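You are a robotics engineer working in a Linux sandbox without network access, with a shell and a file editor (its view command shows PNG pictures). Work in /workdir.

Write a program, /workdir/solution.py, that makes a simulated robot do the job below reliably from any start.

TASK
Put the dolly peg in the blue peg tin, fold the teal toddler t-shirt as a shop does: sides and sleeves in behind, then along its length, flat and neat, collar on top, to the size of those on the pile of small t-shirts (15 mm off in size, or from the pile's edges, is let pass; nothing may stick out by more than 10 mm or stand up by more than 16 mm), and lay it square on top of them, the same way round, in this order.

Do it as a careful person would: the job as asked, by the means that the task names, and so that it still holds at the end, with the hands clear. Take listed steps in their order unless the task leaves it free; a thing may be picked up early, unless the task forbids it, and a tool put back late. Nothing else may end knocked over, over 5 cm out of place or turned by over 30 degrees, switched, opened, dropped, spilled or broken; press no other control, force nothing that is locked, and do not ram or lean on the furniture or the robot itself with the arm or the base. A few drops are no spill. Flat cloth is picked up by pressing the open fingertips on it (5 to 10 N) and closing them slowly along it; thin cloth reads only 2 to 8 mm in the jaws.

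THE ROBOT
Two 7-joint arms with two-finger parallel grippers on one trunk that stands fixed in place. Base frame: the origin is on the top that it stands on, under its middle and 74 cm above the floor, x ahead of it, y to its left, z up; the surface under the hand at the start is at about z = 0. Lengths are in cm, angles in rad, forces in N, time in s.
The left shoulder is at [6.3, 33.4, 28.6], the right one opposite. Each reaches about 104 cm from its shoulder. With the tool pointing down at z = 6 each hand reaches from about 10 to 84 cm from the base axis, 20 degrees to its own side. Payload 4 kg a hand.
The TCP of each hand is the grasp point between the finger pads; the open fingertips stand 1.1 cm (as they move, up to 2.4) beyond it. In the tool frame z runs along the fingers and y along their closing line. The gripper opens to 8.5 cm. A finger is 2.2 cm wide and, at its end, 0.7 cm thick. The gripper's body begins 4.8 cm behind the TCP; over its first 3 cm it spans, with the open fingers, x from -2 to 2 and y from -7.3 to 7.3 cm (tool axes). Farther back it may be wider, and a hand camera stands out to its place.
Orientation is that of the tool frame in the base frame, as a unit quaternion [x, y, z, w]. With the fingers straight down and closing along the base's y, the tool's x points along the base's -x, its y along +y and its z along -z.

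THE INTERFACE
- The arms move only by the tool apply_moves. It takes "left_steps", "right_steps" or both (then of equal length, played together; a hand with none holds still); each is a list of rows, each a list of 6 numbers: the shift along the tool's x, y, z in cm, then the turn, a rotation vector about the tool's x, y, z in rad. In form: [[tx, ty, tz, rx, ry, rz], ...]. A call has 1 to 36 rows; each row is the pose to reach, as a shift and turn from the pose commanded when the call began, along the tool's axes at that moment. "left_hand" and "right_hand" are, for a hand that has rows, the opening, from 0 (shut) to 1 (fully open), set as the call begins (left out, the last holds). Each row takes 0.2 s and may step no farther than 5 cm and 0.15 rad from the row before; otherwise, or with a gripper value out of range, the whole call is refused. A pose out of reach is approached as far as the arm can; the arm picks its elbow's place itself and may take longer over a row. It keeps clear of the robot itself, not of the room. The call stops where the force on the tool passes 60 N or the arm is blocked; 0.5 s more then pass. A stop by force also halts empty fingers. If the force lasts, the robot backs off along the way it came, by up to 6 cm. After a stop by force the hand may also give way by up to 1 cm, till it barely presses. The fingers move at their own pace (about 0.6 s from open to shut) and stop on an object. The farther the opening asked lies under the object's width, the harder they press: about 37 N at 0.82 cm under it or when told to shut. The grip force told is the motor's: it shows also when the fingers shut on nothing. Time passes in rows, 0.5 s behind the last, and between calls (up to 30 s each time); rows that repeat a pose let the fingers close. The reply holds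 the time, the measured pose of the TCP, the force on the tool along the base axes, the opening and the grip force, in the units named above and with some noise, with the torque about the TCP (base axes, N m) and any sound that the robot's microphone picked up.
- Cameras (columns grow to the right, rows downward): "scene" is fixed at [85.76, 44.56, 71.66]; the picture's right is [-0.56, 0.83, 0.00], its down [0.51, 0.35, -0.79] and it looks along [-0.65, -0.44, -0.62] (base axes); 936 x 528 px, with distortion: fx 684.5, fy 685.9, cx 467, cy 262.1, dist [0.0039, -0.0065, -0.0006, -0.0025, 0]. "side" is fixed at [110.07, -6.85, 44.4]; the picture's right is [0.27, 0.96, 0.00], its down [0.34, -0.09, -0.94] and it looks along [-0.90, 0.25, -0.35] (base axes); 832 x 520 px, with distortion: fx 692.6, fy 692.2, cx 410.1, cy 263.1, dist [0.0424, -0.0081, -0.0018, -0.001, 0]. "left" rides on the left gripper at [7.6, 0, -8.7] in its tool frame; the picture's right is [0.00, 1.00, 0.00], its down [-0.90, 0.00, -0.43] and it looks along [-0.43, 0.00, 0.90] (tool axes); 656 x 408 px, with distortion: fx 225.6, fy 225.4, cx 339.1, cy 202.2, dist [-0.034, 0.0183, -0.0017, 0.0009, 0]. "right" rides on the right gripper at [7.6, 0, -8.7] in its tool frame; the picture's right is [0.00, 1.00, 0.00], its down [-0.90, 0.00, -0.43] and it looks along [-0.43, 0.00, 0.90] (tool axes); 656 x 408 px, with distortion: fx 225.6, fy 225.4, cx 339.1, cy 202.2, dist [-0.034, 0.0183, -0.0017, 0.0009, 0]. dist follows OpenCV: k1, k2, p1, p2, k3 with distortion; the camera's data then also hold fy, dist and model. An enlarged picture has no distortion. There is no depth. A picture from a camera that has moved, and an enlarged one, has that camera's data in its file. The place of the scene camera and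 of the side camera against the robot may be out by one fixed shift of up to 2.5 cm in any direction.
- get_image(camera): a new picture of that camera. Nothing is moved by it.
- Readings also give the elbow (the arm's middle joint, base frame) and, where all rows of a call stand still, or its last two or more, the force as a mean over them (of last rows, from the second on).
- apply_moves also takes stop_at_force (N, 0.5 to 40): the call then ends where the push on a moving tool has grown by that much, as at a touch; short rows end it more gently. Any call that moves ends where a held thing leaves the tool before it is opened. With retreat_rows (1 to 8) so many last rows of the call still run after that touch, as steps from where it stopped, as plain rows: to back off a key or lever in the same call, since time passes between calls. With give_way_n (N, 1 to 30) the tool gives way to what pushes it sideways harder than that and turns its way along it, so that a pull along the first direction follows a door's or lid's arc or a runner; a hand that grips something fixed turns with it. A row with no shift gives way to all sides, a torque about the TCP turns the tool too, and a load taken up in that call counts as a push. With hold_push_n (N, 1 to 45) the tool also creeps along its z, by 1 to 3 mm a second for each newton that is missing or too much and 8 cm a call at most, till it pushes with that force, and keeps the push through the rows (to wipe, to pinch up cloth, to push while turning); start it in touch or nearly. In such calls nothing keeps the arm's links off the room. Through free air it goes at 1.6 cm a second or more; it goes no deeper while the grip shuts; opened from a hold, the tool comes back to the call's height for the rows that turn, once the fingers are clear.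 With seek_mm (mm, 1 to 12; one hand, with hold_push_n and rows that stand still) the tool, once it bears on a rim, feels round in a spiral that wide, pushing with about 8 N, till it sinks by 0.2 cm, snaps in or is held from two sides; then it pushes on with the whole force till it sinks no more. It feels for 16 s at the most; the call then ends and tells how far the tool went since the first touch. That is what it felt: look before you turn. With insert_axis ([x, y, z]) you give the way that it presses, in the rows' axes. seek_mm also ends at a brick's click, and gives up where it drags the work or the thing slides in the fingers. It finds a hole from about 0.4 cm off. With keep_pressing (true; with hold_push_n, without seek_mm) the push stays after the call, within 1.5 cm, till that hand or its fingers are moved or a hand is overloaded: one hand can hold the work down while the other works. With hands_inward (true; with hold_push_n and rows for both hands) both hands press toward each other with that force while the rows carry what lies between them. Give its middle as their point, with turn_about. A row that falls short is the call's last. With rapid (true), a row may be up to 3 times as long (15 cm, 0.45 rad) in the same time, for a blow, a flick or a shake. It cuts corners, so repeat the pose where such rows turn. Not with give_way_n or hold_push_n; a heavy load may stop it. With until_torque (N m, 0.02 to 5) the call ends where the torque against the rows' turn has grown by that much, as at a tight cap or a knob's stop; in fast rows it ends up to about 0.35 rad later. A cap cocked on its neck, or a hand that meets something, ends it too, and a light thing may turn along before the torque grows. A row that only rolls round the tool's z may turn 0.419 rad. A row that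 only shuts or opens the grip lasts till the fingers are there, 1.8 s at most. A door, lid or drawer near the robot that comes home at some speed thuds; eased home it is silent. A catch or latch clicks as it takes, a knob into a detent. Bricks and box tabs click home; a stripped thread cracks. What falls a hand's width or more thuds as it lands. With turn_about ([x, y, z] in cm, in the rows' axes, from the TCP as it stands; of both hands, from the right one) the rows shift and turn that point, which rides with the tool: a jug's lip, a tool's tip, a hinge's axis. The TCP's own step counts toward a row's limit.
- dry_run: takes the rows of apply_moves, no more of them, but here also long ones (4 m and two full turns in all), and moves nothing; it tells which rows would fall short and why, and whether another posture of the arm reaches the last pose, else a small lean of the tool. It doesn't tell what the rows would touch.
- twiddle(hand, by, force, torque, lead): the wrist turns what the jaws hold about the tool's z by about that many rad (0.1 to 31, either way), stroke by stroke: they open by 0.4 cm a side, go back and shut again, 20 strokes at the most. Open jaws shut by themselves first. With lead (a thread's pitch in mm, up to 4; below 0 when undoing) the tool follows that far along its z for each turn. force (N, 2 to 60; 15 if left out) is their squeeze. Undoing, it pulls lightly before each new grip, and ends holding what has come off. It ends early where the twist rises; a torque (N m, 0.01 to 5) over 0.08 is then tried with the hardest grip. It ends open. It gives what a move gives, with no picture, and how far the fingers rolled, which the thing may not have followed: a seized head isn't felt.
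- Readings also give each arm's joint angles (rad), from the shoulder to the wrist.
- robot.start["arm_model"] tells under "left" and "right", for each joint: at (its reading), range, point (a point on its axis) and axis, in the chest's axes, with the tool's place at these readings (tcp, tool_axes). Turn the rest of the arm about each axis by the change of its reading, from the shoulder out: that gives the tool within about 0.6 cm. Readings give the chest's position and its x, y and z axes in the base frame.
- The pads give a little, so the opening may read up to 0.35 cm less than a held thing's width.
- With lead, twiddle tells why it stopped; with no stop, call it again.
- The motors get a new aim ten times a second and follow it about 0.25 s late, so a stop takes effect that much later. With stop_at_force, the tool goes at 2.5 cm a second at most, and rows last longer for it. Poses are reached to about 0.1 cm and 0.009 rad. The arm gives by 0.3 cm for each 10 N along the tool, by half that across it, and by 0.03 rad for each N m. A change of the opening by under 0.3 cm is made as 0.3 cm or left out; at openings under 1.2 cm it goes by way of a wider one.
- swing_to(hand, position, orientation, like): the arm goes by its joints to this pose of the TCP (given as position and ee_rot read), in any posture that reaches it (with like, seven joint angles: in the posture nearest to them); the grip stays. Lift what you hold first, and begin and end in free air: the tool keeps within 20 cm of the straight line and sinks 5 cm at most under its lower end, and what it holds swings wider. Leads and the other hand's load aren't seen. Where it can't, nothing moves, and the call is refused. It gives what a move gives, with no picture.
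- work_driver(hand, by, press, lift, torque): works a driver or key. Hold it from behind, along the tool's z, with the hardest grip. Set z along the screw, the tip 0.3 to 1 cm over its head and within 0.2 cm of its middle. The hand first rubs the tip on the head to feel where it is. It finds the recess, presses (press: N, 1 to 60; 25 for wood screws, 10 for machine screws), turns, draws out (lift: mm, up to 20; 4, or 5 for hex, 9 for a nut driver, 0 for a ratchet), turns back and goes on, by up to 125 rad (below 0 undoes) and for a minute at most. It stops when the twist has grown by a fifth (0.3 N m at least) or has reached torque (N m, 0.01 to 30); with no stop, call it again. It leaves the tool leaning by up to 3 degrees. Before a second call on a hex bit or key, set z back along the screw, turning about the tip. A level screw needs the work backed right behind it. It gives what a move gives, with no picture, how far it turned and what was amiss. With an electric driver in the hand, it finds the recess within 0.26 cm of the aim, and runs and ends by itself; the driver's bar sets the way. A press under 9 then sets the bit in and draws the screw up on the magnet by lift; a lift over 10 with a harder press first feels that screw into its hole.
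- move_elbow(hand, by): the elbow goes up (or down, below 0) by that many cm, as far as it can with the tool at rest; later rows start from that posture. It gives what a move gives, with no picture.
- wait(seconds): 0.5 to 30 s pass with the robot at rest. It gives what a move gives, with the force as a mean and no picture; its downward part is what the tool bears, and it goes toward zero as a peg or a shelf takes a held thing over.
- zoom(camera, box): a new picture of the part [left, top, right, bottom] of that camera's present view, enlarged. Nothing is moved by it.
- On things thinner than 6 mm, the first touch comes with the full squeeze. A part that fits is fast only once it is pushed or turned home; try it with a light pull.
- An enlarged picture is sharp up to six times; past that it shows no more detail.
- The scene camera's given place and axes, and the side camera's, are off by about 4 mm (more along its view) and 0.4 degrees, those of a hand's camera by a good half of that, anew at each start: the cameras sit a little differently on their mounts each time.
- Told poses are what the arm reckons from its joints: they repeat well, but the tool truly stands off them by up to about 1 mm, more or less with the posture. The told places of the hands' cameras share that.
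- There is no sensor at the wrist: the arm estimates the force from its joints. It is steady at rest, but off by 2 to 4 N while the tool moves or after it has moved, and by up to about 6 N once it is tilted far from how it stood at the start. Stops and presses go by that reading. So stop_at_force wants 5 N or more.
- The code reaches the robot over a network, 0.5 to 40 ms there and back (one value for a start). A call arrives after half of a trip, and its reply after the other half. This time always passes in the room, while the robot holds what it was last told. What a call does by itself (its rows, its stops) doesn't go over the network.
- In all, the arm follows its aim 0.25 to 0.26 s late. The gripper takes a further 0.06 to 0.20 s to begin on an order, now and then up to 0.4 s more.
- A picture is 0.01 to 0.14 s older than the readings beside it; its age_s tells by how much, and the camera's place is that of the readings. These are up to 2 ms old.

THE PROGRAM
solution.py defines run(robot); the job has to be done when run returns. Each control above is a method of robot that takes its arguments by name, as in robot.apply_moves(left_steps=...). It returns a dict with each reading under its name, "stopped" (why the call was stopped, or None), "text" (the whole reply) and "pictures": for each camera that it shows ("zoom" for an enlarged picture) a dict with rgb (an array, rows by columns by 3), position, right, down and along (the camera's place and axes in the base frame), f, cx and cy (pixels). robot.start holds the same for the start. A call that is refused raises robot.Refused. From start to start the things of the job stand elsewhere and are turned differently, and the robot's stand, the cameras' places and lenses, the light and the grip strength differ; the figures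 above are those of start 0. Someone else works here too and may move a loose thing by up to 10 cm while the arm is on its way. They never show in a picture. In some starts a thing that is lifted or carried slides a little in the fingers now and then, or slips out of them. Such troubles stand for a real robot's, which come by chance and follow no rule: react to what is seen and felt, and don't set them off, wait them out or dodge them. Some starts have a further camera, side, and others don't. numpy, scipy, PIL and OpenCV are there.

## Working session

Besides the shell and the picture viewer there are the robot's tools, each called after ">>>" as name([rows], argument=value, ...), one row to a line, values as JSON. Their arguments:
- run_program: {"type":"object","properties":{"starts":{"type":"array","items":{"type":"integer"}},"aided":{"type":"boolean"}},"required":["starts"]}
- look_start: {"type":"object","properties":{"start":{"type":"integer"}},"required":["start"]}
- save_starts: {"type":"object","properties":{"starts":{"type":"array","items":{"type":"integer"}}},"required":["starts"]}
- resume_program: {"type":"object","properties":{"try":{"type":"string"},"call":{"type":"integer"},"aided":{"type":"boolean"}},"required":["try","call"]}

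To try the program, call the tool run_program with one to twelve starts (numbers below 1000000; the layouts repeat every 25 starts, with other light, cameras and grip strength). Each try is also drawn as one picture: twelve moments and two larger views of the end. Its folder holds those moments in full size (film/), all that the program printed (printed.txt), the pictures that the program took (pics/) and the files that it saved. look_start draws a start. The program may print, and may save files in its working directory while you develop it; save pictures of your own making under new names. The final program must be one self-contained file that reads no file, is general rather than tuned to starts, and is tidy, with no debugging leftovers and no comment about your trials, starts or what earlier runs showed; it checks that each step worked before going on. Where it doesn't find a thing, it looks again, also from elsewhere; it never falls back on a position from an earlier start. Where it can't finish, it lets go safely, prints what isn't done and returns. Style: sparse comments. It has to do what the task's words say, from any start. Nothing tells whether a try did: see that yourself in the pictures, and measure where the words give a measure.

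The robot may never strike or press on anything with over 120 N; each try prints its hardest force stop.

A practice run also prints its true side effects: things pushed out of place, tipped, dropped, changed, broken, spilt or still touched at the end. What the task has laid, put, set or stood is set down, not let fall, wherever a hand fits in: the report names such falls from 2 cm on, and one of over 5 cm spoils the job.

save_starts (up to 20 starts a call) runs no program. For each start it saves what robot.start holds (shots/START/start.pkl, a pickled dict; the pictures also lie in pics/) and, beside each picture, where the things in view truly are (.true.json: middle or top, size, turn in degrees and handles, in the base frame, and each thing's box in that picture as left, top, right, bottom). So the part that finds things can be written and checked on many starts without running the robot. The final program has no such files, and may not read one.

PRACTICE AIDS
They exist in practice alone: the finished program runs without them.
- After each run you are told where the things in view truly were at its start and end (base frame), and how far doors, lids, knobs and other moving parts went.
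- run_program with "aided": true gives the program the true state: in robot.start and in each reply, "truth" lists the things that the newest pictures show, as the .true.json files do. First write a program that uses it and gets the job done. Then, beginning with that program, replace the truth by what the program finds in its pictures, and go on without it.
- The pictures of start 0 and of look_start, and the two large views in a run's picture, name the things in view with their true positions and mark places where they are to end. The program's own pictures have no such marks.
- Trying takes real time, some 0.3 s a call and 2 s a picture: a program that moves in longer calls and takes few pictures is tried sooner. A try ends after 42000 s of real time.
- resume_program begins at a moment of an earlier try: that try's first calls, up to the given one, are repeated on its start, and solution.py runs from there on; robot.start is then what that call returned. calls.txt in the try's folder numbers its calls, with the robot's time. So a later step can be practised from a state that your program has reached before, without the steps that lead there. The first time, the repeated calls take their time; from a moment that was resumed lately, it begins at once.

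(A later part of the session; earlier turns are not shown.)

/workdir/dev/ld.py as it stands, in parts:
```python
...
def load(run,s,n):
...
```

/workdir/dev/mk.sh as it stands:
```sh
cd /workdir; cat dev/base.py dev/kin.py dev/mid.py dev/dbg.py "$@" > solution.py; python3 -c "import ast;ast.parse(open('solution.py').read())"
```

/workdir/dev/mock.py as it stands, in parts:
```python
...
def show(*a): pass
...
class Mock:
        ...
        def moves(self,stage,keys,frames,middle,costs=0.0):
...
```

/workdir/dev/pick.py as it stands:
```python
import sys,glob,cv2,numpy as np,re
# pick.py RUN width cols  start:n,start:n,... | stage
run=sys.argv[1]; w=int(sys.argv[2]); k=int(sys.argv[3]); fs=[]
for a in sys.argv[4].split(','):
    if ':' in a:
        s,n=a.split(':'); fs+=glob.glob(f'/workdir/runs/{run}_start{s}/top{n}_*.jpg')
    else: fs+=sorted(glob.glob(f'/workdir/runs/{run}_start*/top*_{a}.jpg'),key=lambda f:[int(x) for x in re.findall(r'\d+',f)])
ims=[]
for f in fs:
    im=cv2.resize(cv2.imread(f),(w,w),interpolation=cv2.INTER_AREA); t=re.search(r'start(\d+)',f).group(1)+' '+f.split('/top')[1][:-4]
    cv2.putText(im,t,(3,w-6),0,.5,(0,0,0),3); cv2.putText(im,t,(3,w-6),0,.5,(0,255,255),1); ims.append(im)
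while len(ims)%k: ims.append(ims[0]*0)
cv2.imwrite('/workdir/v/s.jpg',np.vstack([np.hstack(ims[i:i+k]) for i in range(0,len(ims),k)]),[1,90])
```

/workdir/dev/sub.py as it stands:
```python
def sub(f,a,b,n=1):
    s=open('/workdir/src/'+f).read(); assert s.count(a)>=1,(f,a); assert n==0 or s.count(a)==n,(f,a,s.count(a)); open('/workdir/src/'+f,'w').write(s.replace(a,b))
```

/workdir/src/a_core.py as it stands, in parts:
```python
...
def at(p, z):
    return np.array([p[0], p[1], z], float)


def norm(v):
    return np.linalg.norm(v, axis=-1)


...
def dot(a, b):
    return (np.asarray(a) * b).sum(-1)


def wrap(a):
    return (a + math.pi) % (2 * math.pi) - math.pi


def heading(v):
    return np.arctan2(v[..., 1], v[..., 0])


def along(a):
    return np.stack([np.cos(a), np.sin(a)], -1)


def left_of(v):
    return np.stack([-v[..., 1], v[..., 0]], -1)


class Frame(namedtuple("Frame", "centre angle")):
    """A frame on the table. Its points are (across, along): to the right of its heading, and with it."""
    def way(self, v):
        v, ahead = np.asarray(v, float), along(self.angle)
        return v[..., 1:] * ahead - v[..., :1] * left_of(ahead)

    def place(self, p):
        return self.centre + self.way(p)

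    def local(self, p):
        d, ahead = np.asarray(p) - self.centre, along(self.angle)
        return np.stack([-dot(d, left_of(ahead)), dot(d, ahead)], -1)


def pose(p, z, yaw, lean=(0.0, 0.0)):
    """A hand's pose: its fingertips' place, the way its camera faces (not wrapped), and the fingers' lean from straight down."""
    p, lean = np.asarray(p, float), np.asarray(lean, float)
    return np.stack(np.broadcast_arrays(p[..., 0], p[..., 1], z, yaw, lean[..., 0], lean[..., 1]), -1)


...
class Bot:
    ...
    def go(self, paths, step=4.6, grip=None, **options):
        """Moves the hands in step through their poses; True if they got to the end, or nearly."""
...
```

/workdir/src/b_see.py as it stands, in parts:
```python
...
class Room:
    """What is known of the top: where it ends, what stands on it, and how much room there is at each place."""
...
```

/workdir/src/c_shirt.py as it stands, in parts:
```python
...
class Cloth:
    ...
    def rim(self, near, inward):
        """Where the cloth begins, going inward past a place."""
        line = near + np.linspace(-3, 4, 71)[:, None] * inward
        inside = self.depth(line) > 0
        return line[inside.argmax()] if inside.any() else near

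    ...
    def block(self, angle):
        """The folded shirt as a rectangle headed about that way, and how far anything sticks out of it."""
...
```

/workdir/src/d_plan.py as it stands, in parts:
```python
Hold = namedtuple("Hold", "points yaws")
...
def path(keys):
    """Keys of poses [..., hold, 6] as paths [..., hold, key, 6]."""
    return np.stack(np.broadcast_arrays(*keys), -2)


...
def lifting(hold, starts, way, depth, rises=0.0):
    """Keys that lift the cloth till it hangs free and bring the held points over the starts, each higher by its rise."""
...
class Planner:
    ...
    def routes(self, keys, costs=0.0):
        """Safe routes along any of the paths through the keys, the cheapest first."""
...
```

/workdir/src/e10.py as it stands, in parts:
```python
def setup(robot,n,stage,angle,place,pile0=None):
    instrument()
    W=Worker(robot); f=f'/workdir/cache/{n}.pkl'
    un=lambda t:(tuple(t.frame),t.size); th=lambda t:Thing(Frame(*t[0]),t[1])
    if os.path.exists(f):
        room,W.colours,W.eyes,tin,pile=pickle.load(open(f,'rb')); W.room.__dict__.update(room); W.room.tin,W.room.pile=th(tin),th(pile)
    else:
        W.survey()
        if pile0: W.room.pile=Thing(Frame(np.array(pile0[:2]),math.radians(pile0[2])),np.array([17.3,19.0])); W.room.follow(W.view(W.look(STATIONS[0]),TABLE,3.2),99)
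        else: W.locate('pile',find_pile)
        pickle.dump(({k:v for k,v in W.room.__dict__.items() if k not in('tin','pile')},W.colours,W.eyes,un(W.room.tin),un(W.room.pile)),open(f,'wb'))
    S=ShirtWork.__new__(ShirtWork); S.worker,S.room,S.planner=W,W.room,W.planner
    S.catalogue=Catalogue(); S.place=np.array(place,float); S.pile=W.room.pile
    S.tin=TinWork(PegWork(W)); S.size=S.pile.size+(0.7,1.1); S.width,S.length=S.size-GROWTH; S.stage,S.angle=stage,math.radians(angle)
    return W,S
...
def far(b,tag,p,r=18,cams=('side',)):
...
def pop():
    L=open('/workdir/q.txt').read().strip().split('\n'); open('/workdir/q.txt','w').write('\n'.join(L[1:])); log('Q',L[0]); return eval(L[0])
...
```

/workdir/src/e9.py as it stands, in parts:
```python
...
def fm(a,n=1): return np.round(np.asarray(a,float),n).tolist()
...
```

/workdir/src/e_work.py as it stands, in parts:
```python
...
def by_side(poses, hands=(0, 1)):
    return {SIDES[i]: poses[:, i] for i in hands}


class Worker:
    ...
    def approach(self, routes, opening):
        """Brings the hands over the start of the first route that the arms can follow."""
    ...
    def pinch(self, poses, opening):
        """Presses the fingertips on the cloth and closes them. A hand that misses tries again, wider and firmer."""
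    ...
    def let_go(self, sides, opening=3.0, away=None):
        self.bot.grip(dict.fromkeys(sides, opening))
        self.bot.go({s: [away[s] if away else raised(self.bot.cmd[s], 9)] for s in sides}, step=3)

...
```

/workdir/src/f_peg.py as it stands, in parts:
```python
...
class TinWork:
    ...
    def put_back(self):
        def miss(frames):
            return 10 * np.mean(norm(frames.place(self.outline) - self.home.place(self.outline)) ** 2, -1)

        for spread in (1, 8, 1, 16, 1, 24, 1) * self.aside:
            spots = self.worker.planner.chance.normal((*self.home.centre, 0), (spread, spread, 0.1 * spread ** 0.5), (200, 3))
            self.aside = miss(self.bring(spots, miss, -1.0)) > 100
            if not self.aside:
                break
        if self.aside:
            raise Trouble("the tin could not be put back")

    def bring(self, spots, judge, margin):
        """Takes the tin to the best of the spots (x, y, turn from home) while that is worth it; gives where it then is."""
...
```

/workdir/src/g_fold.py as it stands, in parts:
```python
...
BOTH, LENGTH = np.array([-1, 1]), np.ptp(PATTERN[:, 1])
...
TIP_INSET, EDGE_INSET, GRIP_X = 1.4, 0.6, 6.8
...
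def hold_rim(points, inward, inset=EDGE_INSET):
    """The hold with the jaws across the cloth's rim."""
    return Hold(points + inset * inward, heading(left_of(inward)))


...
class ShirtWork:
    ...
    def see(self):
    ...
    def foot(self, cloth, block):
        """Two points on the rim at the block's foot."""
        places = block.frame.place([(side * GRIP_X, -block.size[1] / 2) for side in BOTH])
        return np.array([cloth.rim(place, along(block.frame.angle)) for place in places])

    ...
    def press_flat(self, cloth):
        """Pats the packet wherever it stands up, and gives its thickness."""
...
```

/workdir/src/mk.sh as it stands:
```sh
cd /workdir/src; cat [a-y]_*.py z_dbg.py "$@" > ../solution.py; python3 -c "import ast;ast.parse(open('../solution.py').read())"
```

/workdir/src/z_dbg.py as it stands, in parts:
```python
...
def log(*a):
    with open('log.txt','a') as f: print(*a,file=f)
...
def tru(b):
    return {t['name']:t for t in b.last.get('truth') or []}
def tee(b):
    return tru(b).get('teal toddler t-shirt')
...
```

```bash
cd /workdir && rm -rf old6 && cp -r src old6 && python3 - <<'E'
exec(open('dev/sub.py').read())
sub('e10.py',"S.stage,S.angle=stage,math.radians(angle)","S.stage,S.angle,S.folded_at=stage,math.radians(angle),[]")
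sub('f_peg.py',"self.aside = miss(self.bring(spots, miss, -1.0)) > 100","self.aside = bool(miss(self.bring(spots, miss, -1.0)) > 100)")
E
cat > src/x5.txt <<'E'
def carry_keys(hold,ends,way,depth,floor,drag,pitch,end_z,bulge):
    keys=lifting(hold,ends-way*(depth+drag),way,depth+floor-3)
    end=pose(ends,floor+end_z,keys[-1][...,3],-way*pitch); B=pose(way*bulge[0],bulge[1],0)
    return keys+[keys[-1]+(end-keys[-1])*t+B*math.sin(t*math.pi) for t in (0.25,0.5,0.75,1)]
def trial(W,S,block,rims,end='foot',inset=1.8,jaws=5.0,gx=6.8,lead=4.3,drag=5,pitch=0,end_z=1.5,depth=19,bulge=(2,2),pause=0,step=4.6,step2=4.6,film=0,spread=0,go=True):
    b=W.bot; f=S.pile.frame; sg=1 if end=='foot' else -1
    hold=hold_rim(rims[end]*1,sg*along(block.angle),inset)
    mid=hold.points.mean(0); hold=Hold(mid+(hold.points-mid)*gx/6.8,hold.yaws)
    y=lead-S.size[1]/2 if end=='foot' else S.size[1]/2-1.6-lead
    ends=f.place([(s*(gx+spread),y) for s in -BOTH])
    keys=carry_keys(hold,ends,-sg*along(f.angle),depth,Room.LOW,drag,pitch,end_z,bulge)
    ms=S.moves('stacked',keys,f,(0,0)); r=W.approach(ms,jaws)
    if not r: log('no route'); return
    P=by_side(r.poses,r.hands)
    for s,p in P.items(): log('   ',s,'leans',fm(f.local(f.centre+p[7:,4:]),2),'yaw',fm(p[1:,3],2))
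    if not W.pinch({s:p[1] for s,p in P.items()},jaws): return
    c=at(f.centre,10)
    if film: far(b,'pinch',at(mid,1),12,('side','scene'))
    b.go({s:p[2:4] for s,p in P.items()},step=step) if film else 0
    if film: far(b,'up',at(mid,12),20,('side','scene'))
    if film or pause or step!=step2:
        b.go({s:np.vstack([p[4 if film else 2:8]]+[p[7]]*pause) for s,p in P.items()},step=step)
        if film:
            far(b,'hang',c,22,('side','scene'))
            for k in range(8,12):
                b.go({s:p[k:k+1] for s,p in P.items()},step=step2); far(b,f'key{k}',c,20,('side','scene'))
        else: b.go({s:p[8:12] for s,p in P.items()},step=step2)
    else: b.go({s:p[2:12] for s,p in P.items()},step=step)
    show(b,'laid')
    W.let_go(P,away={s:p[-1] for s,p in P.items()})
    S.stage,S.place,S.angle='stacked',f.centre,f.angle
    c=S.see(); return c
def experiment(robot):
    W,S=setup(robot,592,'packet',122.6,(31.4,11.9))
    fn='/workdir/cache/592b.pkl'
    if not os.path.exists(fn):
        c=S.see(); bl=c.block(S.angle); fr=bl.frame
        top=np.array([c.rim(p,-along(fr.angle)) for p in fr.place([(s*GRIP_X,bl.size[1]/2) for s in BOTH])])
        pickle.dump((tuple(fr),dict(foot=S.foot(c,bl),top=top)),open(fn,'wb'))
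    fr,rims=pickle.load(open(fn,'rb')); k=pop(); press=k.pop('press',0)
    c=trial(W,S,Frame(*fr),rims,**k)
    if c and press: S.press_flat(c); S.stage='pressed'; S.see()
E
sh src/mk.sh e9.py e10.py x5.txt; echo "dict(film=1)" > q.txt; awk '$2>484 && $2<496' runs/038_start592/calls.txt; cat dev/sheet2.py | head -20; cat dev/mont.py
```

```text
216 484.7 s apply_moves
217 484.9 s dry_run
218 488.8 s apply_moves
219 488.9 s get_image
220 488.9 s zoom
221 489.1 s dry_run
222 495.0 s apply_moves
223 495.1 s get_image
224 495.1 s zoom
225 495.5 s dry_run
import sys,glob,cv2,numpy as np,re
# sheet2.py RUN width cols starts
run=sys.argv[1]; w=int(sys.argv[2]); k=int(sys.argv[3]); ims=[]
for s in sys.argv[4].split(','):
    fs=sorted(glob.glob(f'/workdir/runs/{run}_start{s}/top*.jpg'),key=lambda f:int(re.search(r'top(\d+)',f).group(1)))
    for f in fs:
        if 'heap' in f and int(re.search(r'top(\d+)',f).group(1))<3: continue
        im=cv2.resize(cv2.imread(f),(w,w),interpolation=cv2.INTER_AREA); t=s+' '+f.split('/top')[1][:-4]
        cv2.putText(im,t,(3,w-6),0,.45,(0,0,0),3); cv2.putText(im,t,(3,w-6),0,.45,(0,255,255),1); ims.append(im)
    while len(ims)%k: ims.append(ims[0]*0)
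cv2.imwrite('/workdir/v/s.jpg',np.vstack([np.hstack(ims[i:i+k]) for i in range(0,len(ims),k)]),[1,88])
import pickle,numpy as np,cv2
for g in range(0,25,6):
    ims=[]
    for s in range(g,min(g+6,25)):
        d=pickle.load(open(f'shots/{s}/start.pkl','rb'))
        im=d['pictures']['scene']['rgb'][:,:,::-1].copy()
        im=cv2.resize(im,(936,528))
        cv2.putText(im,str(s),(10,30),0,1,(0,255,255),2)
        ims.append(im)
    while len(ims)<6: ims.append(ims[0]*0)
    cv2.imwrite(f'v/m{g}.jpg',np.vstack([np.hstack(ims[i:i+2]) for i in (0,2,4)]),[1,88])
```

>>> resume_program(try="038_start592", call=220, aided=true)

```text
start 592: the program ran to its end; ended at 542 s after 50 calls; force stops 0; side effects: none; picture: runs/039_start592/film.png
truly, at the start (base frame, cm): dolly peg middle [40.7, -11.6, 0.8], turned -38.0 degrees; peg tin top [40.7, 2.8, 0.4], turned 115.0 degrees; teal toddler t-shirt middle [15.0, 8.9, 2.3], its own corners (two of the hem, then the upper outer ends) [[11.1, 0.7, 0.2], [20.1, 2.6, 1.5], [25.4, 7.9, 1.1], [4.9, 12.4, 0.1]], the middle of its top edge [24.3, 15.3, 1.5], 24% lying open; blue peg tin middle [40.7, 2.8, 1.8], turned 115.0 degrees; folded red t-shirt middle [19.4, -14.5, 3.0], turned -59.0 degrees; folded cream t-shirt middle [20.1, -15.0, 1.0], turned -61.0 degrees
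truly, at the end (base frame, cm): dolly peg middle [23.1, 31.9, 1.2], turned -50.0 degrees; peg tin top [23.1, 32.2, 0.4], turned 130.0 degrees; teal toddler t-shirt middle [16.9, -14.5, 5.5], its own corners (two of the hem, then the upper outer ends) [[21.9, -4.0, 4.7], [27.2, -15.8, 4.6], [18.6, -10.2, 6.1], [14.1, -11.0, 5.0]], the middle of its top edge [23.7, -7.5, 4.5], 26% lying open
```

```bash
cd /workdir && cat > dev/kk.py <<'E'
import sys,glob,cv2,numpy as np
# kk.py RUN cols width [filter idx]
fs=[]
for r in sys.argv[1].split(','): fs+=sorted(glob.glob(f'/workdir/runs/{r}_start*/k0*.jpg'))
k=int(sys.argv[2]); w=int(sys.argv[3]); ims=[cv2.resize(cv2.imread(f),(w,w*5//8)) for f in fs]
if len(sys.argv)>4: ims=eval('ims['+sys.argv[4]+']')
while len(ims)%k: ims.append(ims[0]*0)
cv2.imwrite('/workdir/v/s.jpg',np.vstack([np.hstack(ims[i:i+k]) for i in range(0,len(ims),k)]),[1,90])
E
tail -14 runs/039_start592/log.txt | cut -c1-330; python3 dev/kk.py 039 4 440
```

```text
   plan stacked 3 routes cost 2.8  cpu 3
    right leans [[-0.19, -0.1], [-0.19, -0.12], [-0.18, -0.16], [-0.16, -0.21], [-0.14, -0.3], [-0.15, -0.26]] yaw [3.71, 3.7, 3.7, 4.07, 4.45, 4.83, 5.21, 5.21, 5.22, 5.22, 5.22, 5.22]
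    left leans [[0.1, -0.19], [0.1, -0.3], [0.09, -0.42], [0.08, -0.53], [0.07, -0.62], [0.07, -0.63]] yaw [3.71, 3.7, 3.7, 4.07, 4.43, 4.79, 5.14, 5.08, 5.01, 4.96, 4.92, 4.91]
        widths [0.84, 1.04] [11.2, 13.9]
[ 1782r 520.9s]  pinch True {'right': [30.18, 1.3, 0.05, 3.71, 0.11, 0.07], 'left': [41.44, 8.93, 0.05, 3.71, -0.1, -0.06]}  | l [41.7, 8.9, 3.2] w1.04 g25.3 F[-2.2, 2.1, 13.9] | r [30.3, 1.5, 3.1] w0.84 g13.4 F[0.0, 0.4, 11.2]
        tee [[30.2,21.0,0.2],[24.9,15.5,0.2],[34.9,12.8,1.1],[38.2,12.3,1.4]] neck [30.9,17.4,0.3] top 3.6 open 0.25
        joints [[0.511, 0.714, -0.014, 1.855, -0.148, 0.628, -0.967], [0.909, 0.646, -0.113, 2.066, 0.384, 0.328, -0.792]]
[ 1945r 531.4s] laid  | l [11.8, -10.6, 8.1] w0.81 g26.0 F[-0.1, -0.8, 3.0] | r [18.5, -22.9, 8.1] w0.81 g11.8 F[3.1, 0.1, 2.8]
        tee [[21.9,-4.0,4.8],[27.1,-15.9,4.8],[18.5,-10.3,6.2],[14.0,-10.8,4.8]] neck [23.6,-7.6,4.6] top 8.4 open 0.22
[ 1981r 541.7s] SEE 2 stacked  | l [17.4, -8.5, 48.2] w8.53 g0.1 F[-0.8, -0.3, 1.2] | r [46.0, -51.0, 28.4] w2.99 g0.1 F[1.4, -0.6, -0.3]
        tee [[21.9,-4.0,4.7],[27.2,-15.8,4.6],[18.6,-10.2,6.1],[14.1,-11.0,5.0]] neck [23.7,-7.5,4.5] top 8.4 open 0.26
        area 295 print 60 block [17.5, -13.6] 35.2 size [16.5, 18.8] ragged 0.5
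        corners vs pile [[-1.5, -2.2], [-2.9, -0.8], [-1.3, 0.4], [0.1, -1.0]]
end 1981
```

View /workdir/v/s.jpg

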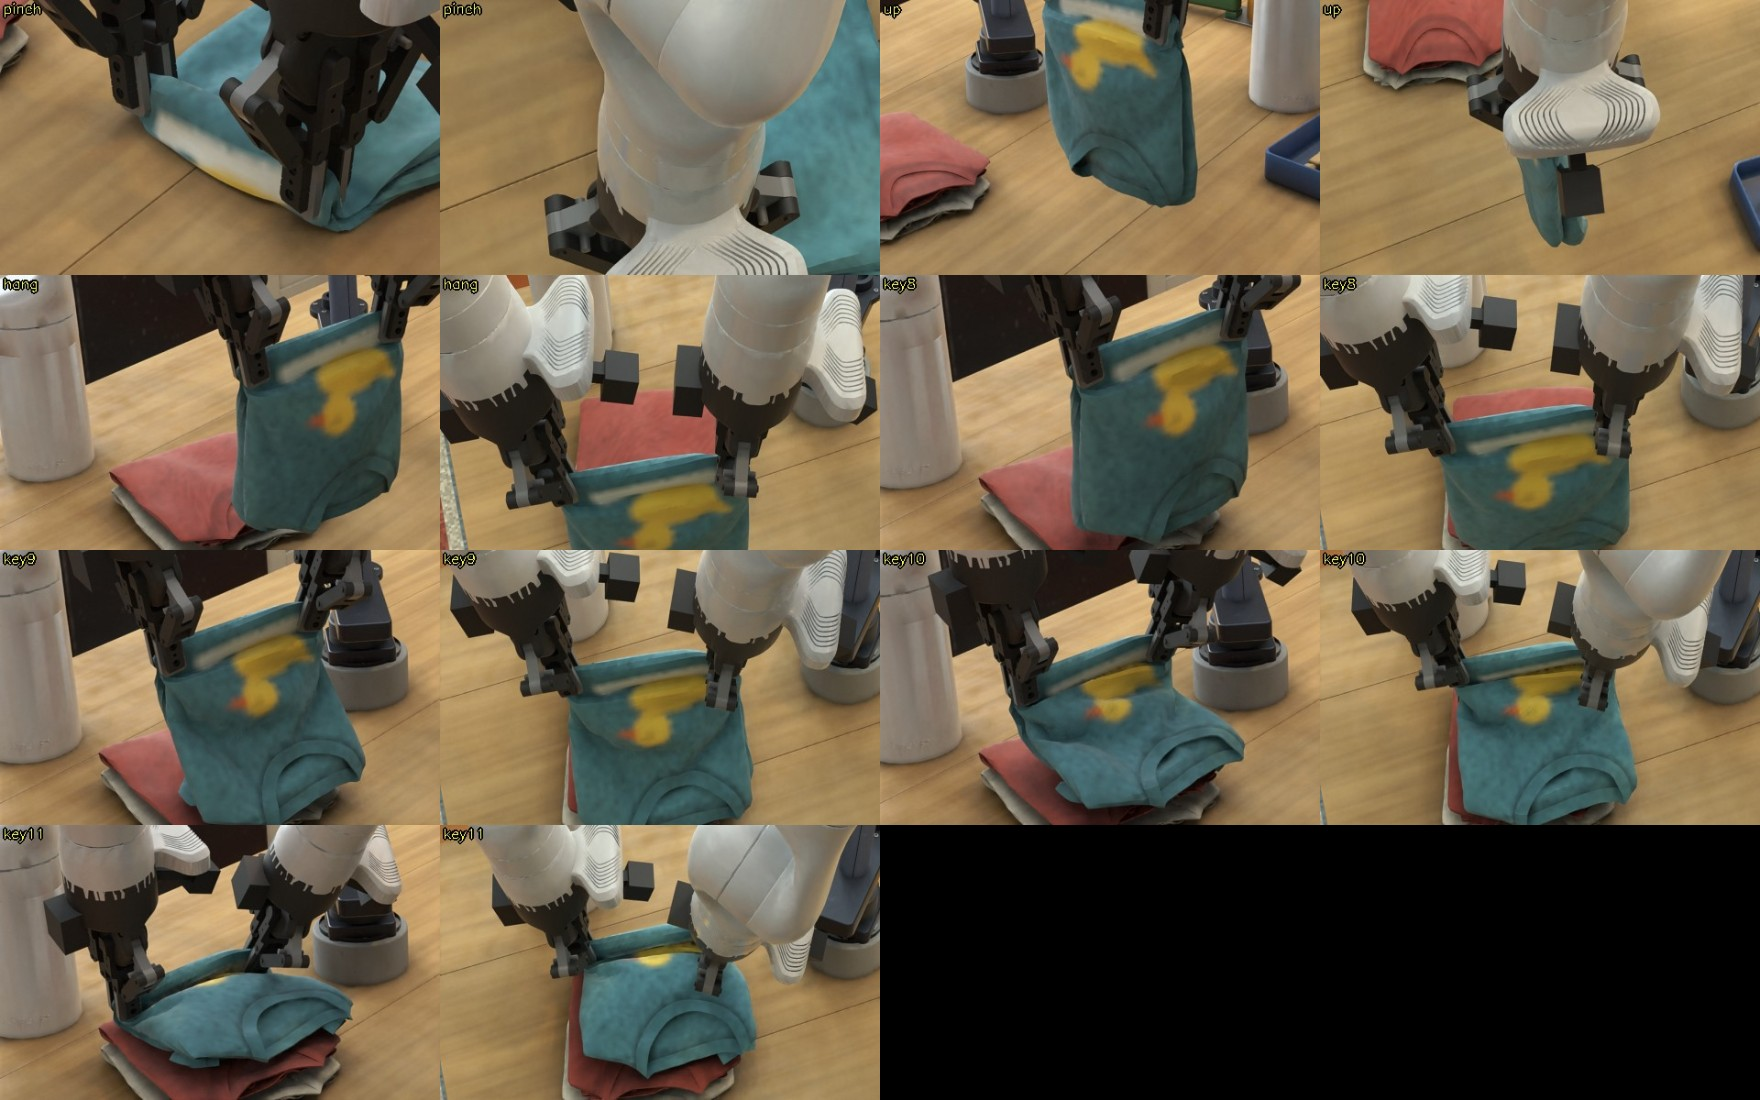

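```bash
cd /workdir && cat > q.txt <<'E'
dict(film=1,end='top',lead=3.0,drag=2,pitch=0.6,end_z=1.5,depth=16,inset=1.8)
E
```

```text
(no output)
```

>>> resume_program(try="038_start592", call=220, aided=true)

```text
start 592: the program ran to its end; ended at 520 s after 34 calls; force stops 0; side effects: none; picture: runs/040_start592/film.png
truly, at the start (base frame, cm): dolly peg middle [40.7, -11.6, 0.8], turned -38.0 degrees; peg tin top [40.7, 2.8, 0.4], turned 115.0 degrees; teal toddler t-shirt middle [15.0, 8.9, 2.3], its own corners (two of the hem, then the upper outer ends) [[11.1, 0.7, 0.2], [20.1, 2.6, 1.5], [25.4, 7.9, 1.1], [4.9, 12.4, 0.1]], the middle of its top edge [24.3, 15.3, 1.5], 24% lying open; blue peg tin middle [40.7, 2.8, 1.8], turned 115.0 degrees; folded red t-shirt middle [19.4, -14.5, 3.0], turned -59.0 degrees; folded cream t-shirt middle [20.1, -15.0, 1.0], turned -61.0 degrees
truly, at the end (base frame, cm): dolly peg middle [23.1, 31.9, 1.2], turned -50.0 degrees; peg tin top [23.1, 32.2, 0.4], turned 130.0 degrees; teal toddler t-shirt middle [16.3, -11.0, 4.6], its own corners (two of the hem, then the upper outer ends) [[26.2, -10.2, 5.3], [29.7, -16.0, 5.6], [14.9, -5.1, 2.7], [16.1, -3.7, 5.0]], the middle of its top edge [11.6, -1.2, 0.4], 35% lying open
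```

```bash
cd /workdir; tail -16 runs/040_start592/log.txt | cut -c1-330; python3 dev/kk.py 040 4 440
```

```text
variant None
Q dict(film=1,end='top',lead=3.0,drag=2,pitch=0.6,end_z=1.5,depth=16,inset=1.8)
   plan stacked 2 routes cost 3.6  cpu 1
    right leans [[-0.05, -0.97], [-0.09, -0.73], [-0.12, -0.63], [-0.14, -0.62], [-0.14, -0.67], [-0.16, -0.66]] yaw [3.7, 3.68, 3.64, 3.95, 4.25, 4.57, 4.91, 4.99, 5.05, 5.09, 5.12, 5.13]
    left leans [[0.11, -0.57], [0.15, -0.58], [0.16, -0.57], [0.15, -0.59], [0.13, -0.64], [0.13, -0.62]] yaw [3.71, 3.7, 3.67, 4.0, 4.29, 4.53, 4.69, 4.84, 4.97, 5.06, 5.12, 5.13]
        widths [0.67, 0.67] [8.4, 14.0]
[   38r 497.3s]  pinch True {'right': [22.16, 13.92, 0.05, 3.7, 0.1, 0.07], 'left': [32.89, 22.39, 0.05, 3.71, -0.1, -0.06]}  | l [33.3, 22.5, 3.0] w0.67 g17.0 F[-0.4, -1.8, 14.0] | r [21.9, 14.0, 3.1] w0.67 g16.6 F[1.8, -2.0, 8.4]
        tee [[29.9,23.0,0.2],[22.9,17.5,0.6],[33.1,15.4,1.0],[36.1,15.1,1.2]] neck [29.0,19.8,0.2] top 3.7 open 0.26
        joints [[0.778, 0.653, 0.695, 2.323, -0.965, 0.592, 0.148], [1.6, 0.784, 0.476, 1.796, -0.476, 0.572, -0.312]]
[  192r 508.4s] laid  | l [21.2, -4.7, 7.7] w0.52 g25.6 F[-1.1, -1.4, 1.1] | r [28.4, -17.1, 7.6] w0.61 g14.6 F[-0.9, -2.8, 0.9]
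        tee [[19.2,-8.9,6.5],[23.7,-16.4,6.6],[14.9,-5.1,2.8],[16.2,-3.8,5.2]] neck [11.6,-1.2,0.5] top 10.1 open 0.28
[  232r 520.1s] SEE 1 stacked  | l [17.2, -8.6, 48.0] w8.53 g0.0 F[0.3, 0.2, 1.0] | r [45.9, -51.0, 28.4] w2.99 g0.0 F[0.5, -1.4, -1.2]
        tee [[26.2,-10.2,5.3],[29.7,-16.0,5.6],[14.9,-5.1,2.7],[16.1,-3.7,5.0]] neck [11.6,-1.2,0.4] top 9.9 open 0.35
        area 362 print 0 block [19.2, -12.4] -11.3 size [15.8, 25.7] ragged 4.6
        corners vs pile [[10.0, 6.0], [3.9, -4.5], [-13.2, -3.7], [-7.1, 6.8]]
end 232
```

View /workdir/v/s.jpg

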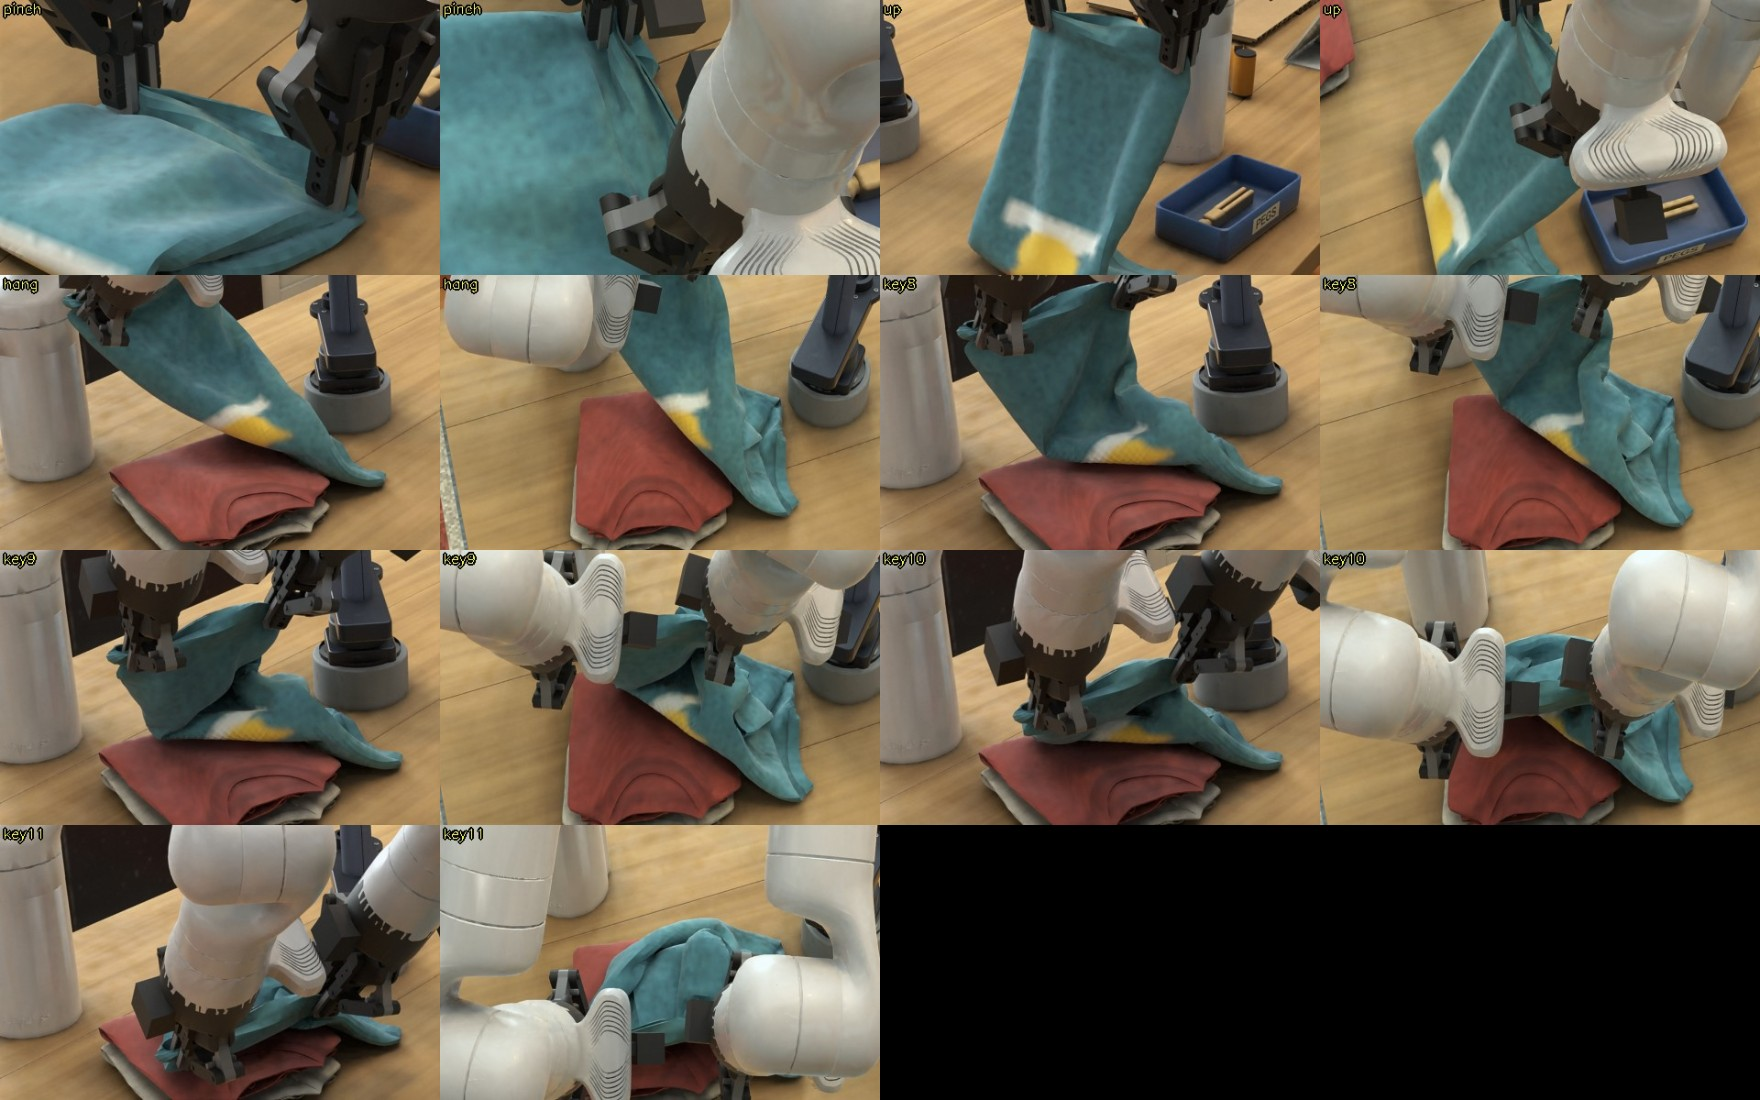

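```bash
cd /workdir && cat >> src/x5.txt <<'E'
def pts(b):
    t=tee(b); r=tru(b).get('folded red t-shirt'); return np.array(t['own_corners']+[t['neck']]),t['top_z'],r and (r['centre'][:2],r['yaw'])
def loc(S,b,tag):
    p,z,r=pts(b); log(f'      {tag}: pts',fm(S.pile.frame.local(p[:,:2])),'top',z,'red',r)
def drag(W,S,c,spots,jaws=4.0,z=0.9,gain=1.0,turn=0,step=1.0,film=0):
    b=W.bot; f=S.pile.frame; bl=c.block(S.angle); floor=Room.LOW-0.2
    a=bl.frame.place(spots); e=a+(f.place(spots)-a)*gain; yaw=heading(left_of(along(f.angle)))+turn+np.zeros(len(spots))
    keys=[pose(a,floor+5.5,yaw),pose(a,floor+z,yaw),pose(e,floor+z,yaw+gain*wrap(f.angle-bl.frame.angle)),pose(e,floor+5.5,yaw+gain*wrap(f.angle-bl.frame.angle))]
    r=W.approach(W.planner.routes(keys),jaws); P=by_side(r.poses,r.hands)
    for p in P.values(): p[1:3,2]+=norm(p[1:3,4:])
    log('   drag',fm(f.local(a)),'->',fm(f.local(e)),'leans',fm([p[1,4:] for p in P.values()],2)); loc(S,b,'before')
    b.go({s:p[1:2] for s,p in P.items()},step=2); loc(S,b,'down'); log('      F',[b.last[s+'_ft_force'] for s in P])
    b.go({s:p[2:3] for s,p in P.items()},step=step); loc(S,b,'moved'); log('      F',[b.last[s+'_ft_force'] for s in P])
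    if film: far(b,'drag',at(f.centre,6),16,('side','scene'))
    b.go({s:p[3:] for s,p in P.items()},step=2); loc(S,b,'up')
def push(W,S,c,edge,where,beyond=0.0,jaws=8.5,z=0.4,step=1.0,film=0):
    b=W.bot; f=S.pile.frame; floor=Room.LOW-0.2; n=np.array(edge,float); half=abs(dot(n,S.size/2)); t=left_of(n)
    e=f.place([n*(half+1.1-beyond)+np.abs(t)*where]); a=e+f.way([n*4.0]); yaw=heading(f.way([n]))
    keys=[pose(a,floor+5.5,yaw),pose(a,floor+z,yaw),pose(e,floor+z,yaw),pose(e+f.way([n*1.5]),floor+z+0.5,yaw),pose(e+f.way([n*1.5]),floor+5.5,yaw)]
    r=W.approach(W.planner.routes(keys),jaws); P=by_side(r.poses,r.hands)
    log('   push',edge,fm(f.local(e)),'leans',fm([p[1,4:] for p in P.values()],2),list(P)); loc(S,b,'before')
    b.go({s:p[1:2] for s,p in P.items()},step=3); b.go({s:p[2:3] for s,p in P.items()},step=step); loc(S,b,'moved')
    if film: far(b,'push',at(f.centre,6),16,('side','scene'))
    b.go({s:p[3:] for s,p in P.items()},step=2); loc(S,b,'up')
def experiment(robot):
    W,S=setup(robot,592,'packet',122.6,(31.4,11.9))
    fr,rims=pickle.load(open('/workdir/cache/592b.pkl','rb')); k,*rest=pop()
    c=trial(W,S,Frame(*fr),rims,**k)
    for k in rest:
        if k=='press': S.press_flat(c); S.stage='pressed'
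        elif 'spots' in k: drag(W,S,c,**k)
        else: push(W,S,c,**k)
        c=S.see()
E
sh src/mk.sh e9.py e10.py x5.txt; cat > q.txt <<'E'
[dict(),dict(spots=[(-6,0),(6,0)],film=1),dict(spots=[(-6,0),(6,0)],film=1),'press']
E
```

```text
(no output)
```

>>> resume_program(try="038_start592", call=220, aided=true)

```text
start 592: the program ran to its end; ended at 621 s after 93 calls; force stops 0; side effects: none; picture: runs/041_start592/film.png
truly, at the start (base frame, cm): dolly peg middle [40.7, -11.6, 0.8], turned -38.0 degrees; peg tin top [40.7, 2.8, 0.4], turned 115.0 degrees; teal toddler t-shirt middle [15.0, 8.9, 2.3], its own corners (two of the hem, then the upper outer ends) [[11.1, 0.7, 0.2], [20.1, 2.6, 1.5], [25.4, 7.9, 1.1], [4.9, 12.4, 0.1]], the middle of its top edge [24.3, 15.3, 1.5], 24% lying open; blue peg tin middle [40.7, 2.8, 1.8], turned 115.0 degrees; folded red t-shirt middle [19.4, -14.5, 3.0], turned -59.0 degrees; folded cream t-shirt middle [20.1, -15.0, 1.0], turned -61.0 degrees
truly, at the end (base frame, cm): dolly peg middle [23.1, 31.9, 1.2], turned -50.0 degrees; peg tin top [23.1, 32.2, 0.4], turned 130.0 degrees; teal toddler t-shirt middle [17.5, -15.1, 5.1], its own corners (two of the hem, then the upper outer ends) [[23.0, -4.9, 4.5], [27.4, -15.5, 4.5], [20.0, -10.6, 5.6], [15.5, -11.2, 5.0]], the middle of its top edge [25.6, -8.7, 4.2], 28% lying open
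```

```bash
cd /workdir; grep -vE "joints|tee \[|leans \[\[.*yaw" runs/041_start592/log.txt | sed -E 's/\| l \[.*//' | cut -c1-230; python3 dev/pick.py 041 400 4 stacked,pressed; cp v/s.jpg v/a.jpg;  python3 dev/kk.py 041 4 400; python3 -c "
import cv2,numpy as np
cv2.imwrite('v/s.jpg',np.vstack([cv2.imread('v/a.jpg'),cv2.imread('v/s.jpg')]))"
```

```text
variant None
Q [dict(),dict(spots=[(-6,0),(6,0)],film=1),dict(spots=[(-6,0),(6,0)],film=1),'press']
   plan stacked 3 routes cost 2.8  cpu 1
        widths [0.84, 1.07] [11.0, 16.0]
[   58r 498.2s]  pinch True {'right': [30.18, 1.3, 0.05, 3.71, 0.11, 0.07], 'left': [41.44, 8.93, 0.05, 3.71, -0.1, -0.06]}  
[  151r 504.8s] laid  
[  208r 515.9s] SEE 1 stacked  
        area 295 print 58 block [17.2, -13.7] 33.6 size [16.6, 18.9] ragged 1.1
        corners vs pile [[-1.3, -2.2], [-2.7, -1.2], [-1.6, -0.1], [-0.2, -1.1]]
   swing right [46.0, -51.0, 26.0, 2.7, 0.0, 0.0] True
   drag [[-7.4, -1.5], [4.5, -0.8]] -> [[-6.0, 0.0], [6.0, -0.0]] leans [[0.1, -0.16], [0.07, -0.21]]
      before: pts [[-7.4, 7.5], [4.0, 6.2], [-4.2, 1.5], [-5.5, -2.4], [-3.5, 7.3]] top 8.7 red ([19.4, -14.5], -59.0)
      down: pts [[-7.5, 7.4], [4.0, 6.2], [-4.2, 1.5], [-5.5, -2.4], [-3.5, 7.2]] top 8.3 red ([19.4, -14.5], -59.0)
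      F [[-0.3, 0.3, 4.0], [2.7, -2.8, 3.1]]
      moved: pts [[-6.6, 8.2], [5.1, 6.8], [-2.8, 2.6], [-4.4, -1.7], [-2.0, 8.2]] top 8.6 red ([19.6, -14.6], -59.0)
      F [[-2.0, -0.5, 3.9], [0.4, 0.3, 1.4]]
      up: pts [[-6.6, 8.2], [5.2, 6.7], [-2.8, 2.5], [-4.4, -1.7], [-2.1, 8.2]] top 8.4 red ([19.6, -14.6], -59.0)
[  267r 538.5s] SEE 2 stacked  
        area 302 print 62 block [18.4, -14.4] 32.4 size [16.4, 19.5] ragged 0.7
        corners vs pile [[0.2, -1.0], [-1.3, -0.5], [-0.6, -0.0], [0.8, -0.6]]
   drag [[-6.2, -0.7], [5.8, -0.3]] -> [[-6.0, 0.0], [6.0, -0.0]] leans [[0.09, -0.15], [0.07, -0.2]]
      before: pts [[-6.6, 8.2], [5.2, 6.7], [-2.8, 2.5], [-4.4, -1.7], [-2.1, 8.2]] top 8.4 red ([19.6, -14.6], -59.0)
      down: pts [[-6.6, 8.2], [5.2, 6.7], [-2.8, 2.5], [-4.4, -1.7], [-2.1, 8.2]] top 8.3 red ([19.6, -14.6], -59.0)
      F [[-1.1, 1.0, 2.4], [1.3, -0.6, 2.3]]
      moved: pts [[-6.4, 8.4], [5.3, 6.8], [-2.6, 2.9], [-4.4, -1.4], [-1.7, 8.5]] top 8.5 red ([19.6, -14.6], -59.0)
      F [[-2.9, 0.8, 3.3], [-0.3, -1.0, 3.7]]
      up: pts [[-6.5, 8.3], [5.2, 6.7], [-2.7, 2.7], [-4.4, -1.4], [-1.7, 8.5]] top 8.4 red ([19.6, -14.6], -59.0)
[  315r 557.0s] SEE 3 stacked  
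        area 304 print 63 block [18.5, -14.5] 31.5 size [16.5, 19.6] ragged 0.7
        corners vs pile [[0.4, -0.8], [-1.1, -0.5], [-0.7, -0.1], [0.8, -0.4]]
        thickness 3.6 median 2.0
   pat True 8 7.3
        thickness 2.8 median 1.9
   pat True 8 6.9
        thickness 2.4 median 1.8
[  518r 620.5s] SEE 4 pressed  
        area 317 print 67 block [18.3, -14.5] 30.6 size [16.7, 20.1] ragged 0.5
        corners vs pile [[0.3, -0.6], [-0.8, -0.6], [-0.7, -0.7], [0.4, -0.8]]
end 518
```

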